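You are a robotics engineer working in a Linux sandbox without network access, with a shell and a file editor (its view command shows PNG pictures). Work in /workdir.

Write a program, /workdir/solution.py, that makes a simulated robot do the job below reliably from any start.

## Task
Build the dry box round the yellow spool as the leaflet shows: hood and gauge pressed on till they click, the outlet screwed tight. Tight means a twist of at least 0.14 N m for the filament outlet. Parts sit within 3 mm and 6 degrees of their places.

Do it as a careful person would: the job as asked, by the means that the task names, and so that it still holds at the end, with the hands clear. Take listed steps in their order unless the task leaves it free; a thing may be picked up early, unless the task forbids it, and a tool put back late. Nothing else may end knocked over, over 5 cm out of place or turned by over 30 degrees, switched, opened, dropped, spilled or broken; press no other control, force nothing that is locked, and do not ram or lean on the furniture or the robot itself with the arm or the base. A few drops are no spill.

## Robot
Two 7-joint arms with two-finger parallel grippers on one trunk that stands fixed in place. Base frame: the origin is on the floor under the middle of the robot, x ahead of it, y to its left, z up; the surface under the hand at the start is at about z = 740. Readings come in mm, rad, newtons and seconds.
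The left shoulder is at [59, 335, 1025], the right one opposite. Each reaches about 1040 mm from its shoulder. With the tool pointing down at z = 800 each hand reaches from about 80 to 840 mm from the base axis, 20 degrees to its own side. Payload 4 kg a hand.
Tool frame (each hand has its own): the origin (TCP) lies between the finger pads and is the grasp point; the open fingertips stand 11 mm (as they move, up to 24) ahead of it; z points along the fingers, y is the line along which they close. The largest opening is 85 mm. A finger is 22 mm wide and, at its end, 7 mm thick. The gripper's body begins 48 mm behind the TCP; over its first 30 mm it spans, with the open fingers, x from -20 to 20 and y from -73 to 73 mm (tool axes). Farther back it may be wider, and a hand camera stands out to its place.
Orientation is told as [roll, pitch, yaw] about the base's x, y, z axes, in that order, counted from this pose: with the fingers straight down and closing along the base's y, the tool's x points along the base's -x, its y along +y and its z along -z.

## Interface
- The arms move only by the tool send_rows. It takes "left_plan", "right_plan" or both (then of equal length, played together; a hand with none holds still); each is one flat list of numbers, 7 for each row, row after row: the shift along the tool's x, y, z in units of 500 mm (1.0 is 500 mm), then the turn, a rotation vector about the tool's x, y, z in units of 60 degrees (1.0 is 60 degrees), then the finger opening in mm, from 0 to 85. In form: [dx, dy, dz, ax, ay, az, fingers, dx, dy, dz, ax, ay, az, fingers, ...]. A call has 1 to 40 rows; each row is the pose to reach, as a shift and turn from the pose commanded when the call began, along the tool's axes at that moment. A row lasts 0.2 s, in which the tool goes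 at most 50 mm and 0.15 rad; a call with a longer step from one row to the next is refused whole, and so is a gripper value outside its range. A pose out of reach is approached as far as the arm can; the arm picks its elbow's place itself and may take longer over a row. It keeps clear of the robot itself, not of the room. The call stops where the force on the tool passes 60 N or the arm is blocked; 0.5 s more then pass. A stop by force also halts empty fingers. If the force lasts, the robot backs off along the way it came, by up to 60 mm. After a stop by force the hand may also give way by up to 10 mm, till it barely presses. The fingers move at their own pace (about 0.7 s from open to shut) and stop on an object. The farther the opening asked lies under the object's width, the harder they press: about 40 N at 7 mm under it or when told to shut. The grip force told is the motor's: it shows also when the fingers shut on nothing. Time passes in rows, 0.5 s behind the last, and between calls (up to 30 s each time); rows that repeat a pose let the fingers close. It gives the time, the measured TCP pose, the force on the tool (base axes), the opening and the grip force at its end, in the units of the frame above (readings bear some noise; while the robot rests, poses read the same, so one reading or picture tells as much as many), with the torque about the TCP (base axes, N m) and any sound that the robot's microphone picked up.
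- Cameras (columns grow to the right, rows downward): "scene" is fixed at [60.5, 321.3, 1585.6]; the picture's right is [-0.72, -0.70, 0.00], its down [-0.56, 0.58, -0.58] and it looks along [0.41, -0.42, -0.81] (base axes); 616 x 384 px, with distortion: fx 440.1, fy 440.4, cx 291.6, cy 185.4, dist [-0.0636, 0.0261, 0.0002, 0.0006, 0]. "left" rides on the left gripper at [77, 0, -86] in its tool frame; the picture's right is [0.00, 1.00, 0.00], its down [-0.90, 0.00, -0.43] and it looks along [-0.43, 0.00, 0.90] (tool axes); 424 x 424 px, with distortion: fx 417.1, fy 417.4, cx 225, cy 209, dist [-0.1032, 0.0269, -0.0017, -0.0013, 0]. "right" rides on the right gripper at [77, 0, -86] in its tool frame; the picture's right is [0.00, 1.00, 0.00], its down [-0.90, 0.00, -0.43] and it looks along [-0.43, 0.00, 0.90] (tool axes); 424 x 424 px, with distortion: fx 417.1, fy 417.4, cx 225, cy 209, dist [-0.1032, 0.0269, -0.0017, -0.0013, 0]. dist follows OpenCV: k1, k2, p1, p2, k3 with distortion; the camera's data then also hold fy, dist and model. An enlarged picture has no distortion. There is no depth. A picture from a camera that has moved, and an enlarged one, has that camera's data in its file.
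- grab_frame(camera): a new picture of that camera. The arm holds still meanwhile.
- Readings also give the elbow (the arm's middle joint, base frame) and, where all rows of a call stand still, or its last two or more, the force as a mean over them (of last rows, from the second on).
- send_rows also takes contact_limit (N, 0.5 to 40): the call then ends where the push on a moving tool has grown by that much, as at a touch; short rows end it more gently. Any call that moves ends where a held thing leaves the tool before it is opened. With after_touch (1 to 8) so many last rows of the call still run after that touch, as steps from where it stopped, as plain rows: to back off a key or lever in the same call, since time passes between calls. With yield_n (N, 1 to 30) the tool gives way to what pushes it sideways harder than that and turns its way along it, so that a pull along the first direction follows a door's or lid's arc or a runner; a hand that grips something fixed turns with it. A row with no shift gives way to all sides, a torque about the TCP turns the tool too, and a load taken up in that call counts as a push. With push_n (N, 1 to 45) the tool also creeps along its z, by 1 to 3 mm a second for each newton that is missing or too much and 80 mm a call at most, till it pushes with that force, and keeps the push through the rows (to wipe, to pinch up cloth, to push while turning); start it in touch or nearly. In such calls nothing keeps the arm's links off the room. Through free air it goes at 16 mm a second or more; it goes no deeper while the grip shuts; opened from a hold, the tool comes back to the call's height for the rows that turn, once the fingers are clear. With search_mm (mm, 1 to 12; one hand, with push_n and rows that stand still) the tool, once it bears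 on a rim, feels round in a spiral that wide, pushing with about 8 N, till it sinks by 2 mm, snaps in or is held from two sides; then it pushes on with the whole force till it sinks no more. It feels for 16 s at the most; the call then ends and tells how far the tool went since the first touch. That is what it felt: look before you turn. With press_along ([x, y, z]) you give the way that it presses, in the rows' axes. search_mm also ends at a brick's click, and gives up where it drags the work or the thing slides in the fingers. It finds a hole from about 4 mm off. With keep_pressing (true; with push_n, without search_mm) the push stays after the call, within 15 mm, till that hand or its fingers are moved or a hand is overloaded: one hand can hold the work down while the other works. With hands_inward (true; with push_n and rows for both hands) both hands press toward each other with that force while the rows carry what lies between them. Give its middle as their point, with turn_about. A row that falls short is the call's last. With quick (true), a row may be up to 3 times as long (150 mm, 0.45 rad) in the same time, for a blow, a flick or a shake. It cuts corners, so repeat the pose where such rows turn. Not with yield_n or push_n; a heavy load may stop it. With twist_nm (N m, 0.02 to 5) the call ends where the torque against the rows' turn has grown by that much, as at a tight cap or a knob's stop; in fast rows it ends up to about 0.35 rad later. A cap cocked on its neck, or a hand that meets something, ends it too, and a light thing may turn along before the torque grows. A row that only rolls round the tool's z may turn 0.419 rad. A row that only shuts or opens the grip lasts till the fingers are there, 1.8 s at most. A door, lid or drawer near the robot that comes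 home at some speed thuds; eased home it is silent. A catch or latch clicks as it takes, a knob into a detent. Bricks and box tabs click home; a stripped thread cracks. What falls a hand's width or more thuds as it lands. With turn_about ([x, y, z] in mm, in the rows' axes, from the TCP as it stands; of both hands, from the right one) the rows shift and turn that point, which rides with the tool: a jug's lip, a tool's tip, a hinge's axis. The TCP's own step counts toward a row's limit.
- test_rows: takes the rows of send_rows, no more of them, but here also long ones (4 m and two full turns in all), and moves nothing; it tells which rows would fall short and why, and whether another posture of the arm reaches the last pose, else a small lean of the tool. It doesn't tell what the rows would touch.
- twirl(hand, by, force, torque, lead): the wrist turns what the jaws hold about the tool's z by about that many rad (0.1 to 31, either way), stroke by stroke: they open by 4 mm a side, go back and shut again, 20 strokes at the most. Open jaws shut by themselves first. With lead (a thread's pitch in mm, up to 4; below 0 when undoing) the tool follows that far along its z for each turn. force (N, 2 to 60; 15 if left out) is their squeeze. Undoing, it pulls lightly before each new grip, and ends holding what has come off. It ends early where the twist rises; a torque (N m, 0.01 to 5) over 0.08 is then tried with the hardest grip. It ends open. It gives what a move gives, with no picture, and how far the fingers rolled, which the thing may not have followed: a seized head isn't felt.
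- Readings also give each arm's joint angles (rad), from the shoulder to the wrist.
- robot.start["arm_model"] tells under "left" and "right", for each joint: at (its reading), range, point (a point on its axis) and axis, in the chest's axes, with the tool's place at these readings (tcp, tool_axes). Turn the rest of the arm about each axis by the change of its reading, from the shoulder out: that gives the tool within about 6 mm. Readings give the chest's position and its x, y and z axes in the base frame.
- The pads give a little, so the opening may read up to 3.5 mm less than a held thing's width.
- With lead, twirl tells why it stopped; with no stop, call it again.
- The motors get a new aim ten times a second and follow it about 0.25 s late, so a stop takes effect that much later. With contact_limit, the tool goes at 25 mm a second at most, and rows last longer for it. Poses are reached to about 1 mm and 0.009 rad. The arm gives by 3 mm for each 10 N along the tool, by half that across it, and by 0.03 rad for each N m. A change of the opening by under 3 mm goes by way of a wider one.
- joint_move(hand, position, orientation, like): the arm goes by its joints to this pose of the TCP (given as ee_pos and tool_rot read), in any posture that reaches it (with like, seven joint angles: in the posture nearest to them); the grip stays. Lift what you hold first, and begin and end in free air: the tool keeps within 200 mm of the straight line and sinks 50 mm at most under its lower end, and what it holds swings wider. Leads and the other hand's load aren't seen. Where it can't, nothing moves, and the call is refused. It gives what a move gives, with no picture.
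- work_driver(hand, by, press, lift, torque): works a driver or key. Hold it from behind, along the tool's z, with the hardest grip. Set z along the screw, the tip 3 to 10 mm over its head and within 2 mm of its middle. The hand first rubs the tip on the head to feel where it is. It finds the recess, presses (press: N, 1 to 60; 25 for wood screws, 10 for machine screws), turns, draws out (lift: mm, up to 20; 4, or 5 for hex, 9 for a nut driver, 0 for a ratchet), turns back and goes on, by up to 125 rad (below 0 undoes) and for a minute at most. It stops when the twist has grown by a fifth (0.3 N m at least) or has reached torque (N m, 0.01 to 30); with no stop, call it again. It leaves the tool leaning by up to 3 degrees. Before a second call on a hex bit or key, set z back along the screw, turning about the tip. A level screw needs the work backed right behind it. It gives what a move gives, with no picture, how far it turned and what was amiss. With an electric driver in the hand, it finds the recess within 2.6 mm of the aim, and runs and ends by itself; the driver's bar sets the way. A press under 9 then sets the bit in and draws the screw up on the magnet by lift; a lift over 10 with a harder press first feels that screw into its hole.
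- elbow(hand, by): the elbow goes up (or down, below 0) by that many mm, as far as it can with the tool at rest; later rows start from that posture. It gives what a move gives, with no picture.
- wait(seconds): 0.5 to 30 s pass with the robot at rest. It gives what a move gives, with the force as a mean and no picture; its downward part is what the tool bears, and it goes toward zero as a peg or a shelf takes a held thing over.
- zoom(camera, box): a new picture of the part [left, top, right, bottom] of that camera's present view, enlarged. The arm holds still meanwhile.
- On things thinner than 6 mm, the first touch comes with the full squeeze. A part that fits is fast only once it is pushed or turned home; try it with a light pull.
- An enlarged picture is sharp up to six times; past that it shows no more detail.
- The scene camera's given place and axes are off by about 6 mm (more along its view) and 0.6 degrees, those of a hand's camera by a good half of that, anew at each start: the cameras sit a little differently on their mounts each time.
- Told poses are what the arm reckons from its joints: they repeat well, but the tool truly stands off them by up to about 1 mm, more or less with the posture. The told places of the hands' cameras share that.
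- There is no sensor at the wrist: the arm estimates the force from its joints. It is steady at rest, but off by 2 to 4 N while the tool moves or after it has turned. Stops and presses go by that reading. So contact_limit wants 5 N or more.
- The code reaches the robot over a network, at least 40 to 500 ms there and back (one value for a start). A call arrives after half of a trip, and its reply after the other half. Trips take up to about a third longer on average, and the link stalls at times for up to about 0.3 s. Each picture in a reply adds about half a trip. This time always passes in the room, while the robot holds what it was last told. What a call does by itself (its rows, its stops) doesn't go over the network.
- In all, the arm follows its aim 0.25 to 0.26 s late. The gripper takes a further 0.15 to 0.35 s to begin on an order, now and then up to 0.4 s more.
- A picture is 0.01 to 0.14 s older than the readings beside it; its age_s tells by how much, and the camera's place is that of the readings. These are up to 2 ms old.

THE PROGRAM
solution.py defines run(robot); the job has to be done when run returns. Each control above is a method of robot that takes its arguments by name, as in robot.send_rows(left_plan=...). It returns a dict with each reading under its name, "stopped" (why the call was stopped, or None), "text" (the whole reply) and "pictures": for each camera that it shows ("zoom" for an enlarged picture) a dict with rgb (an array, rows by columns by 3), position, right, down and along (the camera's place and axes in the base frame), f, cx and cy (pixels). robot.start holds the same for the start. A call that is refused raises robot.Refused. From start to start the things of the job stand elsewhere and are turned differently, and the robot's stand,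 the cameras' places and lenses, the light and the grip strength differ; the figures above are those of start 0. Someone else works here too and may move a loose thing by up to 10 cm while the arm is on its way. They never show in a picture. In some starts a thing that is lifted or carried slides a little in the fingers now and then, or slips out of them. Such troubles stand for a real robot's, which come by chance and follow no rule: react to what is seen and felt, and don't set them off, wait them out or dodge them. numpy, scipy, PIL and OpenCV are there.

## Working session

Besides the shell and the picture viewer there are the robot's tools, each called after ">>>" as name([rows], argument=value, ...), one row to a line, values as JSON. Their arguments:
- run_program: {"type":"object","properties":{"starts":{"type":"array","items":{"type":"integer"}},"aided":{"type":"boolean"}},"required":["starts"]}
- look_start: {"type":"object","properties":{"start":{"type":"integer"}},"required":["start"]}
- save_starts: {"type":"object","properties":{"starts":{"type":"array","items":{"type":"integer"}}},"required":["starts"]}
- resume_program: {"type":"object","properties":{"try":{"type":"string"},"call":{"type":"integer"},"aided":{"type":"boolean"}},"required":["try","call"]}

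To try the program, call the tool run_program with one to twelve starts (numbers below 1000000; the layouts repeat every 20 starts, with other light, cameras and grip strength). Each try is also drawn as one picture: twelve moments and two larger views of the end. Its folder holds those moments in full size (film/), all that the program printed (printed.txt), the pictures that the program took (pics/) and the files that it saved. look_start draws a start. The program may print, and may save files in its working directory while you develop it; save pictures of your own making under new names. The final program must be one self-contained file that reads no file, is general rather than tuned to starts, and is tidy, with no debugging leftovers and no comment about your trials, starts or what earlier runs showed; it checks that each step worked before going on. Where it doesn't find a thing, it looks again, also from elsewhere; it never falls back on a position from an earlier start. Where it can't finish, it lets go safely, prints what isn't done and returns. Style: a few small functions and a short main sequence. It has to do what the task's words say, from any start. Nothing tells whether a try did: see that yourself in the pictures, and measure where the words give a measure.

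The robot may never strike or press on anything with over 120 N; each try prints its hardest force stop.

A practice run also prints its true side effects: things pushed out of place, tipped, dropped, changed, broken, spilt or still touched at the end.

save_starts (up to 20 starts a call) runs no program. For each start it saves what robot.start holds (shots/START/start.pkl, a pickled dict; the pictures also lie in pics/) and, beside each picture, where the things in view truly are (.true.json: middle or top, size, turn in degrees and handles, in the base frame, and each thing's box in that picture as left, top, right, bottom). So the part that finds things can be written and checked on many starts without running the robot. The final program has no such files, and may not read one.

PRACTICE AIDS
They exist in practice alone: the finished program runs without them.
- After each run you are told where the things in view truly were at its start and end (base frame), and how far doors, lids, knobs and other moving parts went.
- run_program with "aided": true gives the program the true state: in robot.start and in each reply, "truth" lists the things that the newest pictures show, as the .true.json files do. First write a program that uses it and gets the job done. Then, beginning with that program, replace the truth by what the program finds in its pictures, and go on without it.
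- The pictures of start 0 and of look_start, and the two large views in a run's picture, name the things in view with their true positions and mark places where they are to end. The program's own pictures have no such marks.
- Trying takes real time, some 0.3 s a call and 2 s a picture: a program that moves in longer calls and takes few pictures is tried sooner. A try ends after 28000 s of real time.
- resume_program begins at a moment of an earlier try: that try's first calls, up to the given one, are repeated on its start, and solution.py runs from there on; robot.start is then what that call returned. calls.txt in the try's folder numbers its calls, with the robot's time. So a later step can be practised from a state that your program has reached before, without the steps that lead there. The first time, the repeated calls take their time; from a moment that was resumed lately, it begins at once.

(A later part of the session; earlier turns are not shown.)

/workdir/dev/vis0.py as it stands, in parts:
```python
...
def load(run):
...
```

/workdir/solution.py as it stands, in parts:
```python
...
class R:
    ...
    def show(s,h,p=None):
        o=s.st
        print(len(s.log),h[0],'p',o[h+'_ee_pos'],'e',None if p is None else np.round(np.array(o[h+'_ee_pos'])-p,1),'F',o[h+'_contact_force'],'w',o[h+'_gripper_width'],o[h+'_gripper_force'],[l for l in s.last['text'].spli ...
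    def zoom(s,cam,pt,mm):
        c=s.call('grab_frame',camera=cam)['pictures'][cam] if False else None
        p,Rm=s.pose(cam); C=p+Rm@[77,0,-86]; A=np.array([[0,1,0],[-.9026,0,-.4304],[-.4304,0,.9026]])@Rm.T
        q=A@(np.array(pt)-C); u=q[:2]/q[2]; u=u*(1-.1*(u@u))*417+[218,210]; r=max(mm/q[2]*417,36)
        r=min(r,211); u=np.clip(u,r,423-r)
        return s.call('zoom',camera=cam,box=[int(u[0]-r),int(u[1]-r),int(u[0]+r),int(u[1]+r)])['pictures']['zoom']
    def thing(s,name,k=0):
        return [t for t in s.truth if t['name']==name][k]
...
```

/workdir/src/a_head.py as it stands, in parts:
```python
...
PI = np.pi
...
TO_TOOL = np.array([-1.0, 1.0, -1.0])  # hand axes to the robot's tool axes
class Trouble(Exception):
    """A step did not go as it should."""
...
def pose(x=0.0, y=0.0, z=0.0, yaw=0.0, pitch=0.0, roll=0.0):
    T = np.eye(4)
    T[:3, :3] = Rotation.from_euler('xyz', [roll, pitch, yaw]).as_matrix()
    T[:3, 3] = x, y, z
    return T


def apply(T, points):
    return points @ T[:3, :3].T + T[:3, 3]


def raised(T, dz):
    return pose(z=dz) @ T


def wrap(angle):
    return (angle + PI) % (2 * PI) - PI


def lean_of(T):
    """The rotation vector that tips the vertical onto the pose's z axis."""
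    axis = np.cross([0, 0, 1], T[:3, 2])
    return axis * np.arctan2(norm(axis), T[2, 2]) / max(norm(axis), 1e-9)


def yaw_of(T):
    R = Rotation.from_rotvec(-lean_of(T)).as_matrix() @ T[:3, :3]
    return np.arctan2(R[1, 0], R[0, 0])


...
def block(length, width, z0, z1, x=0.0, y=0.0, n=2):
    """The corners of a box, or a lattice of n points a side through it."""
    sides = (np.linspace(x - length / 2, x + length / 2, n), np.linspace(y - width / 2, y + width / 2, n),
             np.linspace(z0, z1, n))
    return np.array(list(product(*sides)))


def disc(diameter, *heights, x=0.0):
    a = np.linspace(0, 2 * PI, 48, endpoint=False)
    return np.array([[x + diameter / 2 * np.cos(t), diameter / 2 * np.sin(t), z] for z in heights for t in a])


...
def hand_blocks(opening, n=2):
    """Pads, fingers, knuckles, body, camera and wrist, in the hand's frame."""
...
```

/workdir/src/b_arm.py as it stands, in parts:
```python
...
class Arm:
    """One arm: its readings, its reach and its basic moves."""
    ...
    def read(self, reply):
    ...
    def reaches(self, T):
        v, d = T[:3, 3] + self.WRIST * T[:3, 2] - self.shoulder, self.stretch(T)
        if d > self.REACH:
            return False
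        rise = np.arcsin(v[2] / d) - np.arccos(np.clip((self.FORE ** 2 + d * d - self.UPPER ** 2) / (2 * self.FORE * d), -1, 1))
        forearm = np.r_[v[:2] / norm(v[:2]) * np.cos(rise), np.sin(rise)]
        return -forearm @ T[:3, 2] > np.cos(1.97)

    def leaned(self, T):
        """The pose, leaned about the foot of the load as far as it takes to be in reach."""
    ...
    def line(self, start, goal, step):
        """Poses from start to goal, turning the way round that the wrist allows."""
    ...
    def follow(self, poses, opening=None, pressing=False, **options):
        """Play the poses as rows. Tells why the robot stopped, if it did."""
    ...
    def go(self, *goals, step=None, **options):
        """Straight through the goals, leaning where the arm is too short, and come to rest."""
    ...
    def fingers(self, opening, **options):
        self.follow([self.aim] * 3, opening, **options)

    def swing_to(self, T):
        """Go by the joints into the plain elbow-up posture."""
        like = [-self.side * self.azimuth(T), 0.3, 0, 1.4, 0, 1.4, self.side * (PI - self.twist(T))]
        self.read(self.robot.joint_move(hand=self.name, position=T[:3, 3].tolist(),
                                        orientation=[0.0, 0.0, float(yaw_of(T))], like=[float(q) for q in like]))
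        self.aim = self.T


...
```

```bash
cd /workdir/src; cat > c_parts.py <<'EOF'
# ---------------------------------------------------------------- the things

def yaws(n):
    return [pose(yaw=a) for a in np.arange(n) * 2 * PI / n]


SPOOL_TURNS = [pose(z=70, yaw=a, pitch=b) @ pose(z=-70) for a in (0, PI) for b in (0, -0.3, 0.3, -0.55, 0.55)]


@dataclass
class Kind:
    size: tuple                 # length, width and height
    rest: float = 0.0           # its underside above the table, as it is laid out
    grasp: tuple = (0, 0, 0)    # where the TCP holds it
    turns: list = None          # turns that leave it the same
    widths: tuple = None        # finger opening: to go round it, while it is held, to let it go
    over: float = 45.0          # this high above its seat it clears the work
    entry: float = 12.0         # from this high above its seat it may touch
    creep: float = 2.0          # the length of one step down from there


KINDS = {
    'base': Kind((168, 84, 40)),
    'leaflet': Kind((420, 193, 265)),
    'chock': Kind((112, 64, 26)),
    'pod': Kind((44, 44, 18), 0, (0, 0, 30), yaws(24), (60, 44, 52), 45, 9),
    'roller': Kind((64, 26, 26), 0, (0, 0, 32), yaws(2), (40, 20, 27), 35, 13),
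    'spool': Kind((140, 44, 140), 7, (0, 0, 128), SPOOL_TURNS, (70, 44, 62), 35, 9),
    'hood': Kind((161, 77, 200), 0, (4, 0, 202.5), yaws(1), (40, 16, 40), 176, 14),
    'gauge': Kind((45, 45, 19), 0, (0, 0, 31.5), yaws(24), (61, 45, 55), 45, 11, 1.4),
    'outlet': Kind((26, 26, 31), 0, (0, 0, 32), yaws(24), (44, 26, 36), 40, 7, 1.4),
}


@dataclass(eq=False)
class Thing:
    name: str
    host: 'Thing' = None                        # what it goes onto
    seats: list = field(default_factory=list)   # its equally good places, in the host's frame
    T: np.ndarray = None                        # where it was last seen
    seat: np.ndarray = None                     # the place it has been fitted to

    @property
    def kind(self):
        return KINDS[self.name]

    def boxes(self):
        """Middle and half sizes of the boxes that enclose it; the leaflet leans back like stairs."""
        length, width, height = self.kind.size
        if self.name == 'leaflet':
            return [([0, (width + back) / 2, z], [length / 2, (width - back) / 2, 25]) for z, back in
                    zip(range(25, 250, 43), np.arange(6) * 21)]
        return [([0, 0, height / 2], [length / 2, width / 2, height / 2])]

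    def distance(self, points, slack=0.0):
        local = apply(inv(self.T), points)
        out = [abs(local - middle) - half - [slack, slack, 0] for middle, half in self.boxes()]
        return min((norm(np.maximum(d, 0), axis=1) + np.minimum(d.max(axis=1), 0)).min() for d in out)


def kit():
    """The base, and the parts in the order of the leaflet."""
    base = Thing('base')
    hood = Thing('hood', base, [pose(z=10, yaw=a) for a in (0, PI)])
    return base, [
        Thing('pod', base, [pose(z=10, yaw=a + b) for a in (-PI / 2, PI / 2) for b in (0, -0.25, 0.25)]),
        *[Thing('roller', base, [pose(x, 0, 21, a) for x in (-42, 42) for a in (-PI / 2, PI / 2)]) for _ in range(2)],
        Thing('spool', base, [pose(z=32) @ turn for turn in SPOOL_TURNS]),
        hood,
        Thing('gauge', hood, [pose(-50, 0, 171.5, a + b) for a in (0, PI) for b in (0, -0.3, 0.3, -0.6, 0.6)]),
        Thing('outlet', hood, [pose(54.4, 0, 177, a + PI / 4) for a in (0, PI)])]


EOF
cat > e_job.py <<'EOF'
# ---------------------------------------------------------------- the job

class Job:
    def __init__(self, robot):
        self.robot = robot
        self.arms = [Arm(robot, 'left'), Arm(robot, 'right')]
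        self.base, self.parts = kit()
        self.leaflet, self.chock = Thing('leaflet'), Thing('chock')
        self.things = [self.base, *self.parts, self.leaflet, self.chock]

    # ---- choosing and moving

    def built(self):
        return [self.base] + [p for p in self.parts if p.seat is not None]

    def gap(self, arm, hands, opening, ignore=(), slack=0.0):
        """The least room between the hand with its load, at these poses, and the things."""
        shape = np.concatenate(hand_blocks(opening, 3))
        if arm.load:
            length, width, height = arm.load.kind.size
            shape = np.r_[shape, apply(arm.grip, block(length, width, 0, height, n=5))]
        points = np.concatenate([apply(H, shape) for H in hands])
        return min([t.distance(points, 0 if t is self.leaflet else slack) for t in self.things
                    if t.T is not None and t is not arm.load and t not in ignore], default=99)

    def cost(self, arm, hand, opening, ignore):
        """How awkward it is for this arm to come down to this pose."""
        stretch, twist = arm.stretch(hand), arm.twist(hand)
        gap = self.gap(arm, [raised(hand, z) for z in (0, 50, 100)], opening, ignore)
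        return (1000 * (not arm.reaches(hand)) + 1000 * (gap < 2) + 4 * max(0, 30 - gap)
                + 0.6 * max(0, stretch - 630) + 3 * max(0, 280 - stretch) + 100 * norm(lean_of(hand))
                + 200 * max(0, 0.5 - min(twist, 2 * PI - twist)) + 2 * abs(twist - arm.twist(arm.T)))

    def best_seat(self, arm, part, grip):
        """The cost and the pose, in the host's frame, of the handiest free seat."""
        taken = [p.seat[:3, 3] for p in self.parts if p.seat is not None and p.name == part.name]
        options = []
        for seat in part.seats:
            if all(norm(seat[:3, 3] - t) > 1 for t in taken):
                hand = part.host.T @ seat @ inv(grip)
                strokes = (0, -PI / 4, -PI / 2) if part.name == 'outlet' else (0,)
                cost = max(self.cost(arm, hand @ pose(yaw=a), part.kind.widths[2], [part, *self.built()]) for a in strokes)
                options.append((cost + self.later_cost(part, part.host.T @ seat), seat))
        return min(options, key=lambda o: o[0])

    def later_cost(self, part, T):
        """How far the arms would have to stretch for what goes onto this part, with it at T."""
        return sum(min(max(0, a.stretch(raised(T @ p.seats[0], 40)) - 640, a.stretch(raised(p.T, 40)) - 680) for a in self.arms)
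                   for p in self.parts if p.host is part and p.T is not None)

    def plan(self, part, arms):
        """The arm, the hand's pose and the grip with which to take the part."""
        options = []
        for arm, side in product(arms, (0, PI) if part.name == 'hood' else (0,)):
            grip = inv(pose(*part.kind.grasp, side))
            placing = self.best_seat(arm, part, grip)[0] + 40 * side / PI
            for turn in part.kind.turns:
                hand = part.T @ turn @ inv(grip)
                options.append((placing + self.cost(arm, hand, part.kind.widths[0], [part]), arm, hand, grip))
        cost, *choice = min(options, key=lambda o: o[0])
        if cost >= 1000:
            raise Trouble(f'no hand can take the {part.name} to its place')
        return choice

    def travel(self, arm, goal):
        """Up, across and down, high enough to clear things even if they have been shifted."""
        for other in self.arms:
            if other is not arm and goal is not arm.parking and norm((other.T - other.parking)[:3, 3]) > 20:
                self.travel(other, other.parking)
        start = arm.aim
        near = norm((goal - start)[:2, 3]) < 20 and abs(wrap(yaw_of(goal) - yaw_of(start))) < 0.3
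        stops = [goal]
        for z in np.arange(max(start[2, 3], goal[2, 3]), 1190 * (not near), 15):
            stops = [raised(start, z - start[2, 3]), raised(goal, z - goal[2, 3]), goal]
            if self.gap(arm, [arm.leaned(T) for T in arm.line(*stops[:2], 30)], arm.opening, slack=80) > 10:
                break
        stopped = arm.go(*stops)
        if stopped or norm((arm.T - arm.leaned(goal))[:3, 3]) > 12:
            raise Trouble(f'the {arm.name} hand did not get through: {stopped or "it fell short"}')

    # ---- taking a part

    def approach(self, part):
        """Close in on the part, looking from high up and from near, until it is right under a hand."""
        arms, near = self.arms, False
        for _ in range(8):
            arm, hand, grip = self.plan(part, arms)
            rise = 65 if near else max(130, 1000 - hand[2, 3])
            self.travel(arm, raised(hand, rise) @ pose(x=0 if near else -30))
            before = part.T
            if not self.spot(arm, part, near):
                if not near:
                    self.survey([part])
                arms, near = self.arms, False
            elif norm((part.T - before)[:3, 3]) > 15:
                arms, near = self.arms, False
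            elif near:
                return self.plan(part, arms)
            else:
                arms, near = [arm], True
        raise Trouble(f'the {part.name} could not be closed in on')

    def pick(self, part):
        arm, hand, grip = self.approach(part)
        self.travel(arm, raised(hand, 55))
        arm.go(raised(hand, 35), opening=part.kind.widths[0])
        arm.go(raised(hand, 28))
        if arm.go(hand, step=6, contact_limit=10) and arm.T[2, 3] > hand[2, 3] + 2:
            raise Trouble(f'the fingers met something on the way to the {part.name}')
        arm.fingers(0)
        arm.load, arm.grip = part, grip
        arm.go(raised(arm.aim, 30), step=15)
        self.check_grip(arm)
        return arm

    # ---- fitting a part

    def line_up(self, arm, part):
        """Carry the part over its seat and measure both. Returns the seat in the host's frame."""
        for _ in range(5):
            seat = self.best_seat(arm, part, arm.grip)[1]
            hover = raised(part.host.T @ seat, part.kind.over) @ inv(arm.grip)
            self.travel(arm, self.host_view(arm, part, hover))
            self.check_grip(arm)
            before = part.host.T
            if not self.spot(arm, part.host, True):
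                self.survey([part.host])
            elif norm((part.host.T - before)[:3, 3]) < 10:
                return seat
        raise Trouble(f'the {part.host.name} could not be lined up with')

    def host_view(self, arm, part, hover):
        """From where the camera sees the host past the part in the hand."""
        if part.name == 'spool':
            return max((raised(hover, 30) @ pose(y=y) for y in (-75, 75)),
                       key=lambda H: min(self.gap(arm, [H], 44, self.built()), 60) - 0.1 * arm.stretch(H))
        return raised(hover, 0 if part.name == 'hood' else 35)

    def lower(self, arm, part, target):
        """Creep down until the part clicks or bears. Returns how far it stands above the target."""
        hand = target @ inv(arm.grip)
        arm.go(raised(hand, part.kind.entry + 6))
        arm.go(raised(hand, part.kind.entry))
        rest, arm.heard = arm.lift_force, []
        while 'snap' not in arm.heard and arm.lift_force - rest < 5.5 and arm.T[2, 3] - arm.aim[2, 3] < 7 and arm.aim[2, 3] > hand[2, 3] - 8:
            arm.follow([raised(arm.aim, -part.kind.creep * k) for k in (1 / 3, 2 / 3, 1, 1, 1)], pressing=True)
        return arm.T[2, 3] - hand[2, 3]

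    def insert(self, arm, part):
        for _ in range(3):
            seat = self.line_up(arm, part)
            target = part.host.T @ seat
            hover = raised(target, part.kind.over)
            arm.go(raised(hover, max(0, (arm.aim @ arm.grip - hover)[2, 3])) @ inv(arm.grip), hover @ inv(arm.grip))
            if part.name == 'hood':
                arm.go(*[raised(target, z) @ inv(arm.grip) for z in (130, 90, 45)], step=15)
            self.check_grip(arm)
            proud = self.lower(arm, part, target)
            if 'snap' in arm.heard if part.name in ('hood', 'gauge') else proud < 1.6:
                return seat
            arm.go(hover @ inv(arm.grip), step=12)
        raise Trouble(f'the {part.name} does not go into its place')

    def let_go(self, arm, part):
        arm.follow([raised(arm.aim, (arm.T - arm.aim)[2, 3] * k) for k in (0.4, 0.8)], pressing=True)
        arm.fingers(part.kind.widths[2], pressing=True)
        part.T, arm.load, arm.grip = arm.T @ arm.grip, None, np.eye(4)

    def screw_tight(self, arm, part):
        """Start the thread while the outlet is still held, then twirl it until the twist stops the wrist."""
        arm.follow([raised(arm.aim @ pose(yaw=-a), -a / 4) for a in np.linspace(0, PI / 2, 13)], pressing=True)
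        self.let_go(arm, part)
        stroke_end = part.host.T @ part.seat @ pose(z=31, yaw=-PI / 2)
        for _ in range(4):
            arm.go(stroke_end)
            reply = arm.read(self.robot.twirl(hand=arm.name, by=25.0, force=15.0, torque=0.18, lead=1.5))
            arm.aim = arm.T
            if 'twist' in reply['text'] and reply['fingers rolled'] < 0.3:
                return
        raise Trouble('the outlet does not get tight')

    def fit(self, part):
        arm = self.pick(part)
        part.seat = self.insert(arm, part)
        if part.name == 'outlet':
            self.screw_tight(arm, part)
        else:
            self.let_go(arm, part)
        arm.go(raised(arm.aim, 45), step=15)
        arm.go(raised(arm.aim, 35), opening=85)
        self.check_seated(arm, part)

    def clear_hands(self):
        for arm in self.arms:
            self.travel(arm, arm.parking)


def run(robot):
    job = Job(robot)
    try:
        job.get_ready()
        for part in job.parts:
            job.fit(part)
    except Trouble as trouble:
        print('Not done:', trouble)
        return
    job.clear_hands()
EOF
cat > z_aided.py <<'EOF'


# ================================================================ development hooks
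import pickle, time, traceback
ANOM = Rotation.from_matrix([[0, 1, 0], [-.9026, 0, -.4305], [-.4305, 0, .9026]]).as_matrix()
NAMES = {'base': 'dry box base', 'pod': 'desiccant pod', 'roller': 'spool roller', 'spool': 'small filament spool', 'hood': 'dry box hood',
         'gauge': 'humidity gauge', 'outlet': 'filament outlet', 'leaflet': 'dry box leaflet', 'chock': 'spool chock'}
DATA, LOG, TRUTH = [], [], {}
def log(*a): LOG.append(' '.join(str(x) for x in a))
def true_pose(name, t):
    h = {'roller': 13, 'outlet': 14, 'leaflet': 133}.get(name, KINDS[name].size[2] / 2); yaw = np.radians(t['yaw'])
    if name == 'roller' and t['centre'][2] < 760: yaw += PI / 2
    if name in ('pod', 'gauge', 'outlet'): yaw = 0
    T = pose(*t['centre'][:2], t['centre'][2] - h, yaw)
    return T @ pose(y=-96) if name == 'leaflet' else T
def snap(job, arm, tag, thing=None, box=(0, 0, 424, 424)):
    o = job.robot.zoom(camera=arm.name, box=[int(b) for b in box]); p = o['pictures']['zoom']
    DATA.append(dict(tag=tag, name=thing and thing.name, guess=thing and thing.T, hand=arm.name, T=arm.T, width=arm.width, load=arm.load and arm.load.name,
                     grip=arm.grip, pic=p, truth=o['truth'], box=box, time=job.robot.now))
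    for n, full in NAMES.items():
        ts = [t for t in o['truth'] if t['name'] == full]
        if ts and n != 'roller' and not (arm.load and arm.load.name == n) and tag != 'seated':
            if n in TRUTH and norm(np.subtract(TRUTH[n]['centre'], ts[0]['centre'])) > 4 and [x for x in job.things if x.name == n][0].seat is None: log('   MOVED', n, TRUTH[n]['centre'], ts[0]['centre'], ts[0]['yaw'], ts[0]['tilt'], 'seen at', tag, job.robot.now)
        if ts: TRUTH[n] = ts[0]
    return o['truth']
def window(arm, pts, margin):
    R = arm.T[:3, :3] * TO_TOOL; C = arm.T[:3, 3] + R @ [77, 0, -87]; q = (pts - C) @ (ANOM @ R.T).T
    u = q[:, :2] / q[:, 2:] * 400 + [218, 210]; m = margin / q[:, 2].mean() * 400
    lo, hi = np.clip(u.min(0) - m, 0, 424), np.clip(u.max(0) + m, 0, 424); r = np.clip((hi - lo).max() / 2, 36, 212); c = np.clip((lo + hi) / 2, r, 424 - r)
    return [*(c - r), *(c + r)]
def nearest(job, thing, truth, T):
    c = [true_pose(thing.name, t) for t in truth if t['name'] == NAMES[thing.name]]
    if thing.name == 'roller' and T is not None and T[2, 3] < 745: c = [x for x in c if x[2, 3] < 745]
    return min(c, key=lambda x: norm((x - T)[:3, 3])) if c else None
def spot(job, arm, thing, near):
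    l, w, h = thing.kind.size
    truth = snap(job, arm, 'near' if near else 'far', thing, window(arm, apply(thing.T, block(l, w, 0, h)), 18) if near else (0, 0, 424, 424))
    if arm.load and arm.load.name in ('gauge', 'outlet'): snap(job, arm, 'seat', thing, window(arm, apply(thing.T @ arm.load.seats[0], disc(arm.load.kind.size[0], 5)), 15))
    T = nearest(job, thing, truth, thing.T)
    if T is None or norm((T - thing.T)[:3, 3]) > 130: return False
    if norm((T - thing.T)[:3, 3]) > 4: log('   shifted', thing.name, (T - thing.T)[:3, 3], 'near' if near else 'far')
    thing.T = T
    return True
def check_grip(job, arm):
    part = arm.load; l, w, h = part.kind.size; part.T = arm.T @ arm.grip
    truth = snap(job, arm, 'held', part, (0, 0, 424, 424) if part.name in ('hood', 'spool') else window(arm, apply(part.T, block(l, w, 0, h)), 10))
    ts = [t for t in truth if t['name'] == NAMES[part.name]]
    t = min(ts, key=lambda t: norm(t['centre'] - part.T[:3, 3])) if ts else None
    h = {'roller': 13, 'outlet': 14}.get(part.name, h / 2)
    d = t and apply(inv(arm.T), np.array(t['centre'])) - apply(arm.grip, np.array([0, 0, h]))
    log('  held', part.name, 'w', arm.width, t and np.round(d, 1), t and t['tilt'], 'z', round(arm.T[2, 3]), 't', job.robot.now)
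    if abs(arm.width - part.kind.widths[1]) > 3: raise Trouble(f'lost the {part.name}; {t}')
    if t and norm(d) > 1.6: arm.grip = pose(*(d * (abs(d) > 1.2))) @ arm.grip
def check_seated(job, arm, part):
    truth = snap(job, arm, 'seated', part)
    snap(job, arm, 'seated', part, window(arm, apply(part.T, block(*part.kind.size[:2], 0, part.kind.size[2])), 12))
    host = nearest(job, part.host, truth, part.host.T); T = nearest(job, part, truth, part.T)
    log('SEATED', part.name, np.round((inv(host) @ T)[:3, 3], 1), arm.heard, 't', job.robot.now); part.host.T = host
    if part.name == 'hood': part.T = T
def survey(job, things=None):
    for y, yaw in ((170, 0.1), (330, -0.7)):
        for arm in job.arms:
            arm.go(pose(290, y * arm.side, 1190, yaw * arm.side))
            truth = snap(job, arm, 'survey')
            if not things: [snap(job, arm, 'fingers', None, b) for b in ((0, 264, 160, 424), (264, 264, 424, 424))]
            for n in NAMES:
                for t in [t for t in truth if t['name'] == NAMES[n]]:
                    T = true_pose(n, t); same = [x for x in (things or job.things) if x.name == n]
                    free = [x for x in same if x.T is None or things and n != 'roller']
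                    if free and all(x.T is None or norm((x.T - T)[:3, 3]) > 5 for x in same): free[0].T = T
    log('survey', [(t.name, t.T is not None) for t in job.things if t.T is None])
def get_ready(job):
    for arm in job.arms:
        [snap(job, arm, 'fingers', None, b) for b in ((0, 264, 160, 424), (264, 264, 424, 424))]
        arm.go(raised(arm.aim, max(0, 1070 - arm.T[2, 3])))
        arm.swing_to(pose(400, 260 * arm.side, 1100, 0.2 * arm.side))
    survey(job)
Job.spot, Job.check_grip, Job.check_seated, Job.survey, Job.get_ready = spot, check_grip, check_seated, survey, get_ready
def traced(cls, name, show):
    f = getattr(cls, name)
    def g(self, *a, **k):
        out = f(self, *a, **k); show(self, a, out); return out
    setattr(cls, name, g)
traced(Job, 'lower', lambda j, a, o: log('  lower', a[1].name, a[0].name, 'proud', round(o, 1), 'F', a[0].lift_force, 'lag', np.round((a[0].T - a[0].aim)[:3, 3], 1), a[0].heard, 'stretch', round(a[0].stretch(a[0].T))))
traced(Job, 'approach', lambda j, a, o: log('PICK', a[0].name, o[0].name, np.round(o[1][:3, 3]), 'twist', round(o[0].twist(o[1]), 2), 'lean', round(norm(lean_of(o[1])), 2), 'gap', round(j.gap(o[0], [o[1]], a[0].kind.widths[0], [a[0]])), 't', j.robot.now))
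class Spy:
    def __init__(s, robot): s.r = robot; s.start = robot.start; s.Refused = robot.Refused; s.now = 0; s.n = 0
    def __getattr__(s, name):
        def f(**k):
            o = getattr(s.r, name)(**k); s.now = o.get('time', s.now); s.n += 1
            odd = [l[:110] for l in o['text'].split('\n') if not l.startswith(('time', 'left_', 'right_', 'chest', 'stops so', 'strokes')) and 'joints allow' not in l]
            if name != 'zoom' and odd: log('     ', s.n, name, odd, s.now)
            return o
        return f
_run = run
def run(robot):
    t0 = time.time()
    try: _run(Spy(robot))
    except Exception: traceback.print_exc()
    finally:
        pickle.dump(DATA, open('data.pkl', 'wb')); open('log.txt', 'w').write('\n'.join(LOG) + '\n'); print('real', round(time.time() - t0), 'pics', len(DATA))
EOF
cat a_head.py b_arm.py c_parts.py e_job.py z_aided.py > ../solution.py; python -c "
import runpy; runpy.run_path('/workdir/solution.py')"
```

```text
(no output)
```

>>> run_program(starts=[0,17], aided=true)

```text
start 0: the program ran to its end; ended at 65 s after 38 calls; force stops 0; side effects: none; picture: runs/024_start0/film.png
truly, at the start (base frame, mm): dry box base middle [402.0, -61.0, 760.0], turned 29.0 degrees; spool roller middle [298.0, 64.0, 753.0], turned -63.0 degrees; spool roller middle [368.0, 143.0, 753.0], turned -86.0 degrees; desiccant pod middle [259.0, -204.0, 749.0], turned -137.0 degrees; small filament spool middle [482.0, 127.0, 817.0], turned -59.0 degrees; dry box hood middle [415.0, -293.0, 840.0], turned 109.0 degrees; humidity gauge middle [302.0, -309.0, 749.0], turned 146.0 degrees; filament outlet middle [272.0, -139.0, 754.0], turned -17.0 degrees; spool chock middle [482.0, 127.0, 753.0], turned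 -59.0 degrees; red motor lead middle [399.0, -500.0, 743.0]; dry box leaflet middle [733.0, 0.0, 873.0], turned -86.0 degrees; red plug middle [275.0, -474.0, 746.0], turned 90.0 degrees; red plug middle [275.0, -526.0, 746.0], turned 90.0 degrees; outlet stand middle [275.0, -80.0, 747.0], turned -90.0 degrees
truly, at the end (base frame, mm): dry box base middle [402.0, -61.0, 760.0], turned 29.0 degrees; spool roller middle [298.0, 64.0, 753.0], turned -63.0 degrees; spool roller middle [368.0, 143.0, 753.0], turned -86.0 degrees; desiccant pod middle [322.0, -224.0, 749.0], turned -131.0 degrees; small filament spool middle [482.0, 127.0, 817.0], turned -59.0 degrees; dry box hood middle [415.0, -293.0, 840.0], turned 109.0 degrees; filament outlet middle [272.0, -139.0, 754.0], turned -17.0 degrees; outlet stand middle [275.0, -80.0, 747.0], turned -90.0 degrees; red plug middle [275.0, -474.0, 746.0], turned 90.0 degrees; red plug middle [275.0, -526.0, 746.0], turned 90.0 degrees; red motor lead middle [399.0, -500.0, 743.0]; green plug middle [311.0, -669.0, 746.0], turned 0.0 degrees; spool chock middle [482.0, 127.0, 753.0], turned -59.0 degrees; green plug middle [259.0, -669.0, 746.0], turned 0.0 degrees
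Not done: lost the pod; {'name': 'desiccant pod', 'centre': [322.0, -224.0, 749.0], 'size': [44.0, 44.0, 18.0], 'yaw': -131.0, 'tilt': 0, 'foot_top_z': [740.0, 758.0]}
real 80 pics 19

start 17: the program ran to its end; ended at 351 s after 216 calls; force stops 0; side effects: db hood is still touched; picture: runs/024_start17/film.png
truly, at the start (base frame, mm): dry box base middle [666.0, -148.0, 760.0], turned -92.0 degrees; spool roller middle [388.0, 95.0, 753.0], turned -97.0 degrees; spool roller middle [355.0, 169.0, 753.0], turned -108.0 degrees; desiccant pod middle [367.0, -282.0, 749.0], turned -23.0 degrees; small filament spool middle [520.0, 187.0, 817.0], turned -5.0 degrees; dry box hood middle [522.0, -278.0, 840.0], turned -74.0 degrees; humidity gauge middle [544.0, -98.0, 749.0], turned -167.0 degrees; filament outlet middle [580.0, 37.0, 754.0], turned -153.0 degrees; spool chock middle [520.0, 187.0, 753.0], turned -5.0 degrees; outlet stand middle [375.0, -80.0, 747.0], turned -90.0 degrees; dry box leaflet middle [856.0, -50.0, 873.0], turned -85.0 degrees
truly, at the end (base frame, mm): dry box base middle [666.0, -148.0, 760.0], turned -92.0 degrees; spool roller middle [665.0, -190.0, 774.0], turned -92.0 degrees; spool roller middle [667.0, -105.0, 774.0], turned 88.0 degrees; desiccant pod middle [666.0, -148.0, 759.0], turned 96.0 degrees; small filament spool middle [666.0, -148.0, 841.0], turned -92.0 degrees; dry box hood middle [658.0, -151.0, 1026.0], turned -92.0 degrees; humidity gauge middle [544.0, -98.0, 749.0], turned -167.0 degrees; filament outlet middle [580.0, 37.0, 754.0], turned -153.0 degrees; dry box leaflet middle [856.0, -50.0, 873.0], turned -85.0 degrees
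Not done: the hood does not go into its place
real 539 pics 60
```

```bash
cd /workdir; for d in $(ls -d runs/* | tail -2); do echo == $d; cat $d/log.txt; done
```

```text
== runs/024_start0
survey [('leaflet', False), ('chock', False)]
PICK pod left [ 259. -204.  770.] twist 3.05 lean 0.0 gap 29 t 54.8
  held pod w 0.0 [-35.2 -55.8 -30.7] 0 z 800 t 64.3
== runs/024_start17
survey [('leaflet', False), ('chock', False)]
PICK pod right [ 367. -282.  770.] twist 0.63 lean 0.0 gap 49 t 53.0
  held pod w 44.1 [ 0.3 -0.   0.4] 0 z 800 t 63.3
  held pod w 44.1 [ 0.2  0.4 -0.4] 0 z 860 t 70.7
  held pod w 44.1 [ 0.1  0.1 -0.3] 0 z 825 t 73.1
  lower pod right proud -0.1 F 10.38 lag [0.8 0.1 4.9] [] stretch 636
SEATED pod [-0.  0. 10.] [] t 94.4
PICK roller right [388.  95. 772.] twist 2.11 lean 0.0 gap 16 t 101.6
  held roller w 20.1 [-0.  -0.2 -0.4] 90 z 802 t 111.6
  held roller w 20.1 [ 0.   0.5 -0.7] 90 z 862 t 118.2
  held roller w 20.1 [ 0.6 -0.3 -0.2] 90 z 827 t 120.6
  lower roller right proud 0.4 F 6.87 lag [0.1 0.7 3.3] [] stretch 625
SEATED roller [42.   0.5 21. ] [] t 143.9
PICK roller right [355. 169. 772.] twist 4.93 lean 0.0 gap 38 t 154.0
  held roller w 20.1 [ 0.9  0.3 -0.8] 90 z 802 t 164.1
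  held roller w 20.1 [ 0.1  0.5 -0.4] 90 z 864 t 172.8
  held roller w 20.1 [ 0.4 -0.2 -0.2] 90 z 828 t 175.1
  lower roller right proud 0.1 F 9.88 lag [0.8 0.2 5.1] [] stretch 651
SEATED roller [-42.   -0.5  21. ] [] t 200.2
PICK spool right [503. 188. 872.] twist 2.19 lean 0.3 gap 140 t 206.7
  held spool w 44.1 [-0.5 -0.2  0.1] 90 z 902 t 216.3
  held spool w 44.1 [ 0.4 -0.3  0.1] 94 z 964 t 221.7
  held spool w 44.1 [-0.1 -0.   0.4] 90 z 935 t 224.2
  lower spool right proud -0.8 F 5.59 lag [0.4 0.5 4.2] [] stretch 659
SEATED spool [-0.  0. 31.] [] t 245.2
PICK hood right [ 523. -282.  942.] twist 4.89 lean 0.0 gap 98 t 255.9
  held hood w 16.0 [-0.5 -0.  -0.2] 0 z 973 t 265.9
  held hood w 16.0 [-0.2  0.  -0. ] 5 z 1128 t 270.1
  held hood w 16.0 [-0.9 -0.3  0.1] 0 z 997 t 275.5
  lower hood right proud 1.1 F 2.92 lag [-0.1  0.2  3. ] [] stretch 676
  held hood w 16.0 [-0.4 -0.2 -0.4] 5 z 1128 t 297.5
  held hood w 16.0 [-0.7  0.1 -0.4] 0 z 997 t 302.8
  lower hood right proud 1.3 F 1.6 lag [-0.3  0.   3.1] [] stretch 675
  held hood w 16.0 [-1.  -0.2 -0.4] 5 z 1127 t 324.8
  held hood w 16.0 [-0.5 -0.5  0. ] 0 z 998 t 330.2
  lower hood right proud 1.2 F 2.56 lag [-0.1 -0.3  3.5] [] stretch 674
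```

```bash
cd /workdir/src; python - <<'EOF'
s=open('c_parts.py').read()
s=s.replace("""    creep: float = 2.0          # the length of one step down from there
""","""    creep: float = 2.5          # the length of one step down from there
    click: float = 0.0          # if it clicks home: the hardest push to try, in N
""").replace("176, 14),","176, 14, 2.5, 24),").replace("45, 11, 1.4),","45, 11, 1.4, 10),")
open('c_parts.py','w').write(s)
s=open('e_job.py').read()
a=s.index("        rest, arm.heard = arm.lift_force, []"); b=s.index("    def insert(")
s=s[:a]+'''        rest, arm.heard = arm.lift_force, []
        while True:
            arm.follow([raised(arm.aim, -part.kind.creep * k) for k in (0.5, 1, 1, 1)], pressing=True)
            proud, lag = arm.T[2, 3] - hand[2, 3], arm.T[2, 3] - arm.aim[2, 3]
            push = max(5.0, part.kind.click * (proud < 2.5))
            if 'snap' in arm.heard or arm.lift_force - rest > push or lag > 1.3 * push or proud < -8:
                return proud

'''+s[b:]
s=s.replace("""if 'snap' in arm.heard if part.name in ('hood', 'gauge') else proud < 1.6:""","""if 'snap' in arm.heard if part.kind.click else proud < 1.6:""")
s=s.replace("""        self.travel(arm, raised(hand, 55))
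        arm.go(raised(hand, 35), opening=part.kind.widths[0])
        arm.go(raised(hand, 28))
""","""        if abs(wrap(yaw_of(hand) - yaw_of(arm.aim))) > 0.3:
            self.travel(arm, raised(hand, 65))
        arm.go(raised(hand, 50), raised(hand, 24), step=8, opening=part.kind.widths[0])
""")
s=s.replace("""        arm.go(raised(hand, part.kind.entry + 6))
        arm.go(raised(hand, part.kind.entry))
""","""        arm.go(raised(hand, part.kind.entry + 3), step=12)
        arm.go(raised(hand, part.kind.entry))
""")
s=s.replace("""    def clear_hands(self):""","""    def back_off(self):
        for arm in self.arms:
            if norm((arm.T - arm.parking)[:3, 3]) > 20:
                arm.load, arm.grip, arm.aim = None, np.eye(4), arm.T
                arm.fingers(min(85, arm.width + 14))
                arm.go(raised(arm.aim, 50), step=15)
                arm.go(raised(arm.aim, 20), opening=85)

    def build(self, part):
        for _ in range(4):
            try:
                return self.fit(part)
            except Trouble as trouble:
                print(f'Trying the {part.name} again: {trouble}')
                part.seat = None
                self.back_off()
        raise Trouble(f'the {part.name} is not fitted')

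    def clear_hands(self):""").replace("job.fit(part)","job.build(part)")
open('e_job.py','w').write(s)
s=open('b_arm.py').read()
s=s.replace("self.follow([self.aim] * 3, opening, **options)","self.follow([self.aim] * 2, opening, **options)")
open('b_arm.py','w').write(s)
s=open('z_aided.py').read()
s=s.replace("truth = snap(job, arm, 'survey')","truth = snap(job, arm, 'survey') + [t for t in job.robot.start['truth'] if 'leaflet' in t['name']]")
s=s.replace("if abs(arm.width - part.kind.widths[1]) > 3: raise Trouble(f'lost the {part.name}; {t}')","if abs(arm.width - part.kind.widths[1]) > 3: part.T = raised(part.T, 740 + part.kind.rest - part.T[2, 3]); raise Trouble(f'lost the {part.name}')")
s=s.replace("    if T is None or norm((T - thing.T)[:3, 3]) > 130: return False\n","""    if T is None or norm((T - thing.T)[:3, 3]) > 130: return False
    t = min([t for t in truth if t['name'] == NAMES[thing.name]], key=lambda t: norm(t['centre'] - T[:3, 3]))
    if abs(t['tilt'] - 90 * (thing.name in ('roller', 'spool'))) > 20: log('FALLEN', t); raise SystemError('fallen')
""")
open('z_aided.py','w').write(s)
EOF
cat a_head.py b_arm.py c_parts.py e_job.py z_aided.py > ../solution.py
```

```text
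(no output)
```

>>> run_program(starts=[0,3,13], aided=true)

```text
start 0: the program ran to its end; ended at 529 s after 271 calls; force stops 0; side effects: none; picture: runs/025_start0/film.png
truly, at the start (base frame, mm): dry box base middle [402.0, -61.0, 760.0], turned 29.0 degrees; spool roller middle [298.0, 64.0, 753.0], turned -63.0 degrees; spool roller middle [368.0, 143.0, 753.0], turned -86.0 degrees; desiccant pod middle [259.0, -204.0, 749.0], turned -137.0 degrees; small filament spool middle [482.0, 127.0, 817.0], turned -59.0 degrees; dry box hood middle [415.0, -293.0, 840.0], turned 109.0 degrees; humidity gauge middle [302.0, -309.0, 749.0], turned 146.0 degrees; filament outlet middle [272.0, -139.0, 754.0], turned -17.0 degrees; spool chock middle [482.0, 127.0, 753.0], turned -59.0 degrees; red motor lead middle [399.0, -500.0, 743.0]; dry box leaflet middle [733.0, 0.0, 873.0], turned -86.0 degrees; red plug middle [275.0, -474.0, 746.0], turned 90.0 degrees; red plug middle [275.0, -526.0, 746.0], turned 90.0 degrees; outlet stand middle [275.0, -80.0, 747.0], turned -90.0 degrees
truly, at the end (base frame, mm): dry box base middle [401.0, -61.0, 760.0], turned 28.0 degrees; spool roller middle [439.0, -41.0, 774.0], turned -152.0 degrees; spool roller middle [364.0, -81.0, 774.0], turned -152.0 degrees; desiccant pod middle [401.0, -61.0, 759.0], turned -123.0 degrees; small filament spool middle [401.0, -61.0, 842.0], turned -152.0 degrees; dry box hood middle [401.0, -61.0, 851.0], turned -152.0 degrees; humidity gauge middle [445.0, -37.0, 932.0], turned 171.0 degrees; filament outlet middle [354.0, -87.0, 937.0], turned 27.0 degrees; red plug middle [275.0, -474.0, 746.0], turned 90.0 degrees; red plug middle [275.0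, -526.0, 746.0], turned 90.0 degrees; red motor lead middle [399.0, -500.0, 743.0]; green plug middle [311.0, -669.0, 746.0], turned 0.0 degrees; green plug middle [259.0, -669.0, 746.0], turned 0.0 degrees
Trying the roller again: lost the roller
Trying the gauge again: the left hand did not get through: stopped in row 16 (left hand): the held thing left the tool; the commanded pose is now the measured one
real 988 pics 81

start 3: the program ran to its end; ended at 388 s after 244 calls; force stops 0; side effects: none; picture: runs/025_start3/film.png
truly, at the start (base frame, mm): dry box base middle [605.0, -83.0, 760.0], turned -78.0 degrees; spool roller middle [357.0, 205.0, 753.0], turned -128.0 degrees; spool roller middle [454.0, 196.0, 753.0], turned -100.0 degrees; desiccant pod middle [501.0, 112.0, 749.0], turned 90.0 degrees; small filament spool middle [554.0, 290.0, 817.0], turned -6.0 degrees; dry box hood middle [484.0, -151.0, 840.0], turned 87.0 degrees; humidity gauge middle [363.0, -163.0, 749.0], turned -130.0 degrees; filament outlet middle [439.0, 316.0, 754.0], turned -119.0 degrees; spool chock middle [554.0, 290.0, 753.0], turned -6.0 degrees; red motor lead middle [499.0, -400.0, 743.0]; outlet stand middle [375.0, 20.0, 747.0], turned -90.0 degrees; red plug middle [375.0, -374.0, 746.0], turned 90.0 degrees; dry box leaflet middle [828.0, -30.0, 873.0], turned -101.0 degrees; red plug middle [375.0, -426.0, 746.0], turned 90.0 degrees
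truly, at the end (base frame, mm): dry box base middle [605.0, -83.0, 760.0], turned -78.0 degrees; spool roller middle [596.0, -41.0, 774.0], turned -78.0 degrees; spool roller middle [614.0, -124.0, 774.0], turned -78.0 degrees; desiccant pod middle [606.0, -83.0, 759.0], turned 178.0 degrees; small filament spool middle [606.0, -83.0, 841.0], turned -78.0 degrees; dry box hood middle [605.0, -83.0, 850.0], turned 102.0 degrees; filament outlet middle [577.0, 57.0, 753.0], turned -62.0 degrees; spool chock middle [554.0, 290.0, 753.0], turned -6.0 degrees; outlet stand middle [375.0, 20.0, 747.0], turned -90.0 degrees; dry box leaflet middle [828.0, -30.0, 873.0], turned -101.0 degrees
Trying the hood again: lost the hood
Trying the outlet again: the left hand did not get through: stopped in row 21 (left hand): the held thing left the tool; the commanded pose is now the measured one
Traceback (most recent call last):
  File "solution.py", line 621, in run
    try: _run(Spy(robot))
         ~~~~^^^^^^^^^^^^
  File "solution.py", line 517, in run
    job.build(part)
    ~~~~~~~~~^^^^^^
  File "solution.py", line 500, in build
    return self.fit(part)
           ~~~~~~~~^^^^^^
  File "solution.py", line 479, in fit
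    arm = self.pick(part)
  File "solution.py", line 397, in pick
    arm, hand, grip = self.approach(part)
                      ~~~~~~~~~~~~~^^^^^^
  File "solution.py", line 605, in g
    out = f(self, *a, **k); show(self, a, out); return out
  File "solution.py", line 384, in approach
    if not self.spot(arm, part, near):
           ~~~~~~~~~^^^^^^^^^^^^^^^^^
  File "solution.py", line 563, in spot
    if abs(t['tilt'] - 90 * (thing.name in ('roller', 'spool'))) > 20: log('FALLEN', t); raise SystemError('fallen')
                                                                                         ^^^^^^^^^^^^^^^^^^^^^^^^^^^
SystemError: fallen
real 623 pics 77

start 13: the program ran to its end; ended at 159 s after 113 calls; force stops 0; side effects: none; picture: runs/025_start13/film.png
truly, at the start (base frame, mm): dry box base middle [566.0, -167.0, 760.0], turned 108.0 degrees; spool roller middle [396.0, 124.0, 753.0], turned -96.0 degrees; spool roller middle [304.0, 148.0, 753.0], turned -78.0 degrees; desiccant pod middle [423.0, -121.0, 749.0], turned -57.0 degrees; small filament spool middle [592.0, 144.0, 817.0], turned -15.0 degrees; dry box hood middle [438.0, -376.0, 840.0], turned -82.0 degrees; humidity gauge middle [534.0, -1.0, 749.0], turned 35.0 degrees; filament outlet middle [344.0, 61.0, 754.0], turned 13.0 degrees; spool chock middle [592.0, 144.0, 753.0], turned -15.0 degrees; outlet stand middle [325.0, -80.0, 747.0], turned -90.0 degrees; red motor lead middle [449.0, -500.0, 743.0]; dry box leaflet middle [805.0, 13.0, 873.0], turned -97.0 degrees; red plug middle [325.0, -474.0, 746.0], turned 90.0 degrees
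truly, at the end (base frame, mm): dry box base middle [566.0, -167.0, 760.0], turned 108.0 degrees; spool roller middle [579.0, -207.0, 783.0], turned 127.0 degrees; desiccant pod middle [565.0, -167.0, 759.0], turned -24.0 degrees; small filament spool middle [592.0, 144.0, 817.0], turned -15.0 degrees; dry box hood middle [438.0, -376.0, 840.0], turned -82.0 degrees; humidity gauge middle [534.0, -1.0, 749.0], turned 35.0 degrees; filament outlet middle [344.0, 61.0, 754.0], turned 13.0 degrees
Trying the roller again: the roller does not go into its place
Trying the roller again: no hand can take the roller to its place
Trying the roller again: no hand can take the roller to its place
Trying the roller again: no hand can take the roller to its place
Not done: the roller is not fitted
real 257 pics 37
```

```bash
cd /workdir; for d in runs/025*; do echo == $d; grep -v "held" $d/log.txt | cut -c1-170; grep held $d/log.txt | python -c "
import sys,re
for l in sys.stdin:
    m=re.search(r'\[(.*)\]',l)
    if not m or max(abs(float(x)) for x in m.group(1).split())>1.3: print(l,end='')"; done
```

```text
== runs/025_start0
survey [('chock', False)]
PICK pod left [ 259. -204.  770.] twist 3.05 lean 0.0 gap 29 t 55.8
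  lower pod left proud 0.0 F 6.34 lag [ 0.1 -0.6  3.5] [] stretch 525
SEATED pod [ 0.  0. 10.] [] t 87.2
PICK roller right [298.  64. 772.] twist 5.73 lean 0.0 gap 51 t 100.4
   shifted roller [-6.71445309 10.94356259  0.        ] far
PICK roller right [292.  75. 772.] twist 5.72 lean 0.0 gap 51 t 117.2
  lower roller right proud 0.4 F 3.58 lag [0.  0.4 2.2] [] stretch 483
SEATED roller [41.2  0.  21. ] [] t 149.2
PICK roller right [368. 143. 772.] twist 5.36 lean 0.0 gap 23 t 155.9
  lower roller right proud 0.3 F 3.28 lag [ 0.  -0.1  2.3] [] stretch 402
SEATED roller [-42.1   0.4  21. ] [] t 187.1
PICK spool left [482. 127. 875.] twist 2.56 lean 0.0 gap 112 t 197.8
  lower spool left proud 0.0 F 2.42 lag [ 0.2 -0.8  3.5] [] stretch 551
SEATED spool [ 0.4 -1.4 32. ] [] t 227.8
PICK hood right [ 414. -289.  942.] twist 1.79 lean 0.0 gap 172 t 240.8
      176 send_rows ['heard: snap'] 271.4
  lower hood right proud -0.2 F 3.33 lag [-0.2 -0.   3.2] ['snap'] stretch 493
SEATED hood [ 0.  0. 10.] ['snap'] t 277.1
PICK gauge left [ 302. -309.  771.] twist 0.95 lean 0.0 gap 95 t 289.8
   MOVED gauge [302.0, -308.0, 780.0] [366.0, -313.0, 749.0] 117.0 0 seen at far 309.3
   shifted gauge [ 63.83297077  -4.28438232 -29.7002835 ] far
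PICK gauge right [ 366. -313.  771.] twist 5.18 lean 0.0 gap 79 t 320.4
      225 send_rows ['heard: snap'] 351.6
  lower gauge right proud -0.2 F 4.93 lag [-0.4  0.1  1.3] ['snap'] stretch 539
SEATED gauge [-50.1   0.3 171.5] ['snap'] t 356.9
PICK outlet left [ 272. -139.  772.] twist 1.67 lean 0.0 gap 25 t 369.4
  lower outlet left proud 0.1 F 6.23 lag [ 0.1 -0.2  2.8] [] stretch 567
      263 twirl ['fingers rolled: 12.497', 'stopped: the twist at the wrist rose to the torque asked for'] 504.7
      265 twirl ['fingers rolled: 0.035', 'stopped: the twist at the wrist rose to the torque asked for'] 519.2
SEATED outlet [ 53.7   0.9 172. ] ['pop'] t 522.4
  held roller w 0.0 [ -1.   12.8 -30.4] 90 z 802 t 107.8
  held roller w 19.5 [-1.6 -0.3 -0.1] 90 z 802 t 124.6
  held hood w 16.1 [-0.3  0.5 -5.5] 0 z 973 t 248.1
== runs/025_start13
survey [('chock', False)]
PICK pod right [ 423. -121.  770.] twist 2.1 lean 0.0 gap 39 t 51.1
  lower pod right proud -0.4 F 6.89 lag [0.4 0.2 3.2] [] stretch 535
SEATED pod [ 0.3  1.  10. ] [] t 79.0
PICK roller right [396. 124. 772.] twist 5.24 lean 0.0 gap 24 t 88.5
  lower roller right proud 6.5 F 17.91 lag [0.4 0.2 6.6] [] stretch 538
  lower roller right proud 9.7 F 6.21 lag [1.  0.3 4.2] [] stretch 540
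  lower roller right proud 9.4 F 7.76 lag [0.3 0.1 3.9] [] stretch 539
   shifted roller [  0.14444961   0.28198538 -25.70084113] far
  held roller w 20.1 [-0.   0.4  2.8] 74 z 862 t 119.5
== runs/025_start3
survey [('chock', False)]
PICK pod right [501. 112. 770.] twist 0.78 lean 0.0 gap 54 t 50.5
  lower pod right proud -0.4 F 3.53 lag [0.6 0.1 3.2] [] stretch 602
SEATED pod [ 0.2  1.  10. ] [] t 81.9
PICK roller right [357. 205. 772.] twist 1.41 lean 0.0 gap 37 t 88.3
  lower roller right proud -0.7 F 7.3 lag [ 0.3 -0.   4. ] [] stretch 615
SEATED roller [-42.   -0.3  21. ] [] t 121.5
PICK roller right [454. 196. 772.] twist 2.04 lean 0.0 gap 11 t 127.6
  lower roller right proud 0.4 F 7.79 lag [0.8 0.6 4.9] [] stretch 597
SEATED roller [42.   0.3 21. ] [] t 161.2
PICK spool left [554. 290. 875.] twist 3.12 lean 0.0 gap 129 t 172.6
  lower spool left proud -0.2 F 4.65 lag [1.  0.3 3.4] [] stretch 632
SEATED spool [ 0.2  1.  31. ] [] t 201.9
PICK hood right [ 484. -147.  942.] twist 1.11 lean 0.0 gap 67 t 215.8
PICK hood right [ 483. -147.  942.] twist 1.11 lean 0.0 gap 68 t 231.3
      177 send_rows ['heard: snap'] 259.8
  lower hood right proud 0.4 F 6.11 lag [0.6 0.  3.9] ['snap'] stretch 646
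SEATED hood [ 0.  0. 10.] ['snap'] t 266.1
PICK gauge right [ 363. -163.  771.] twist 1.33 lean 0.0 gap 141 t 271.7
      209 send_rows ['heard: snap'] 302.2
  lower gauge right proud 0.0 F 3.34 lag [ 0.6 -0.7  1.6] ['snap'] stretch 636
SEATED gauge [-50.2  -0.6 171.5] ['snap'] t 307.6
PICK outlet left [439. 316. 772.] twist 1.08 lean 0.0 gap 256 t 319.8
   MOVED outlet [439.0, 316.0, 784.0] [577.0, 57.0, 753.0] -62.0 42 seen at far 339.8
survey [('chock', False)]
FALLEN {'name': 'filament outlet', 'centre': [577.0, 57.0, 753.0], 'size': [26.0, 26.0, 28.0], 'yaw': -62.0, 'tilt': 42, 'foot_top_z': [733.0, 773.0]}
  held spool w 44.1 [ 3.4 -0.4 -3.5] 90 z 964 t 184.7
  held hood w 0.0 [  0.2   1.4 -30.7] 0 z 973 t 223.0Traceback (most recent call last):
  File "<string>", line 5, in <module>
    if not m or max(abs(float(x)) for x in m.group(1).split())>1.3: print(l,end='')
                ~~~^^^^^^^^^^^^^^^^^^^^^^^^^^^^^^^^^^^^^^^^^^^
  File "<string>", line 5, in <genexpr>
    if not m or max(abs(float(x)) for x in m.group(1).split())>1.3: print(l,end='')
                        ~~~~~^^^
ValueError: could not convert string to float: "'heard:"
Traceback (most recent call last):
  File "<string>", line 5, in <module>
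    if not m or max(abs(float(x)) for x in m.group(1).split())>1.3: print(l,end='')
                ~~~^^^^^^^^^^^^^^^^^^^^^^^^^^^^^^^^^^^^^^^^^^^
  File "<string>", line 5, in <genexpr>
    if not m or max(abs(float(x)) for x in m.group(1).split())>1.3: print(l,end='')
                        ~~~~~^^^
ValueError: could not convert string to float: "'heard:"
```

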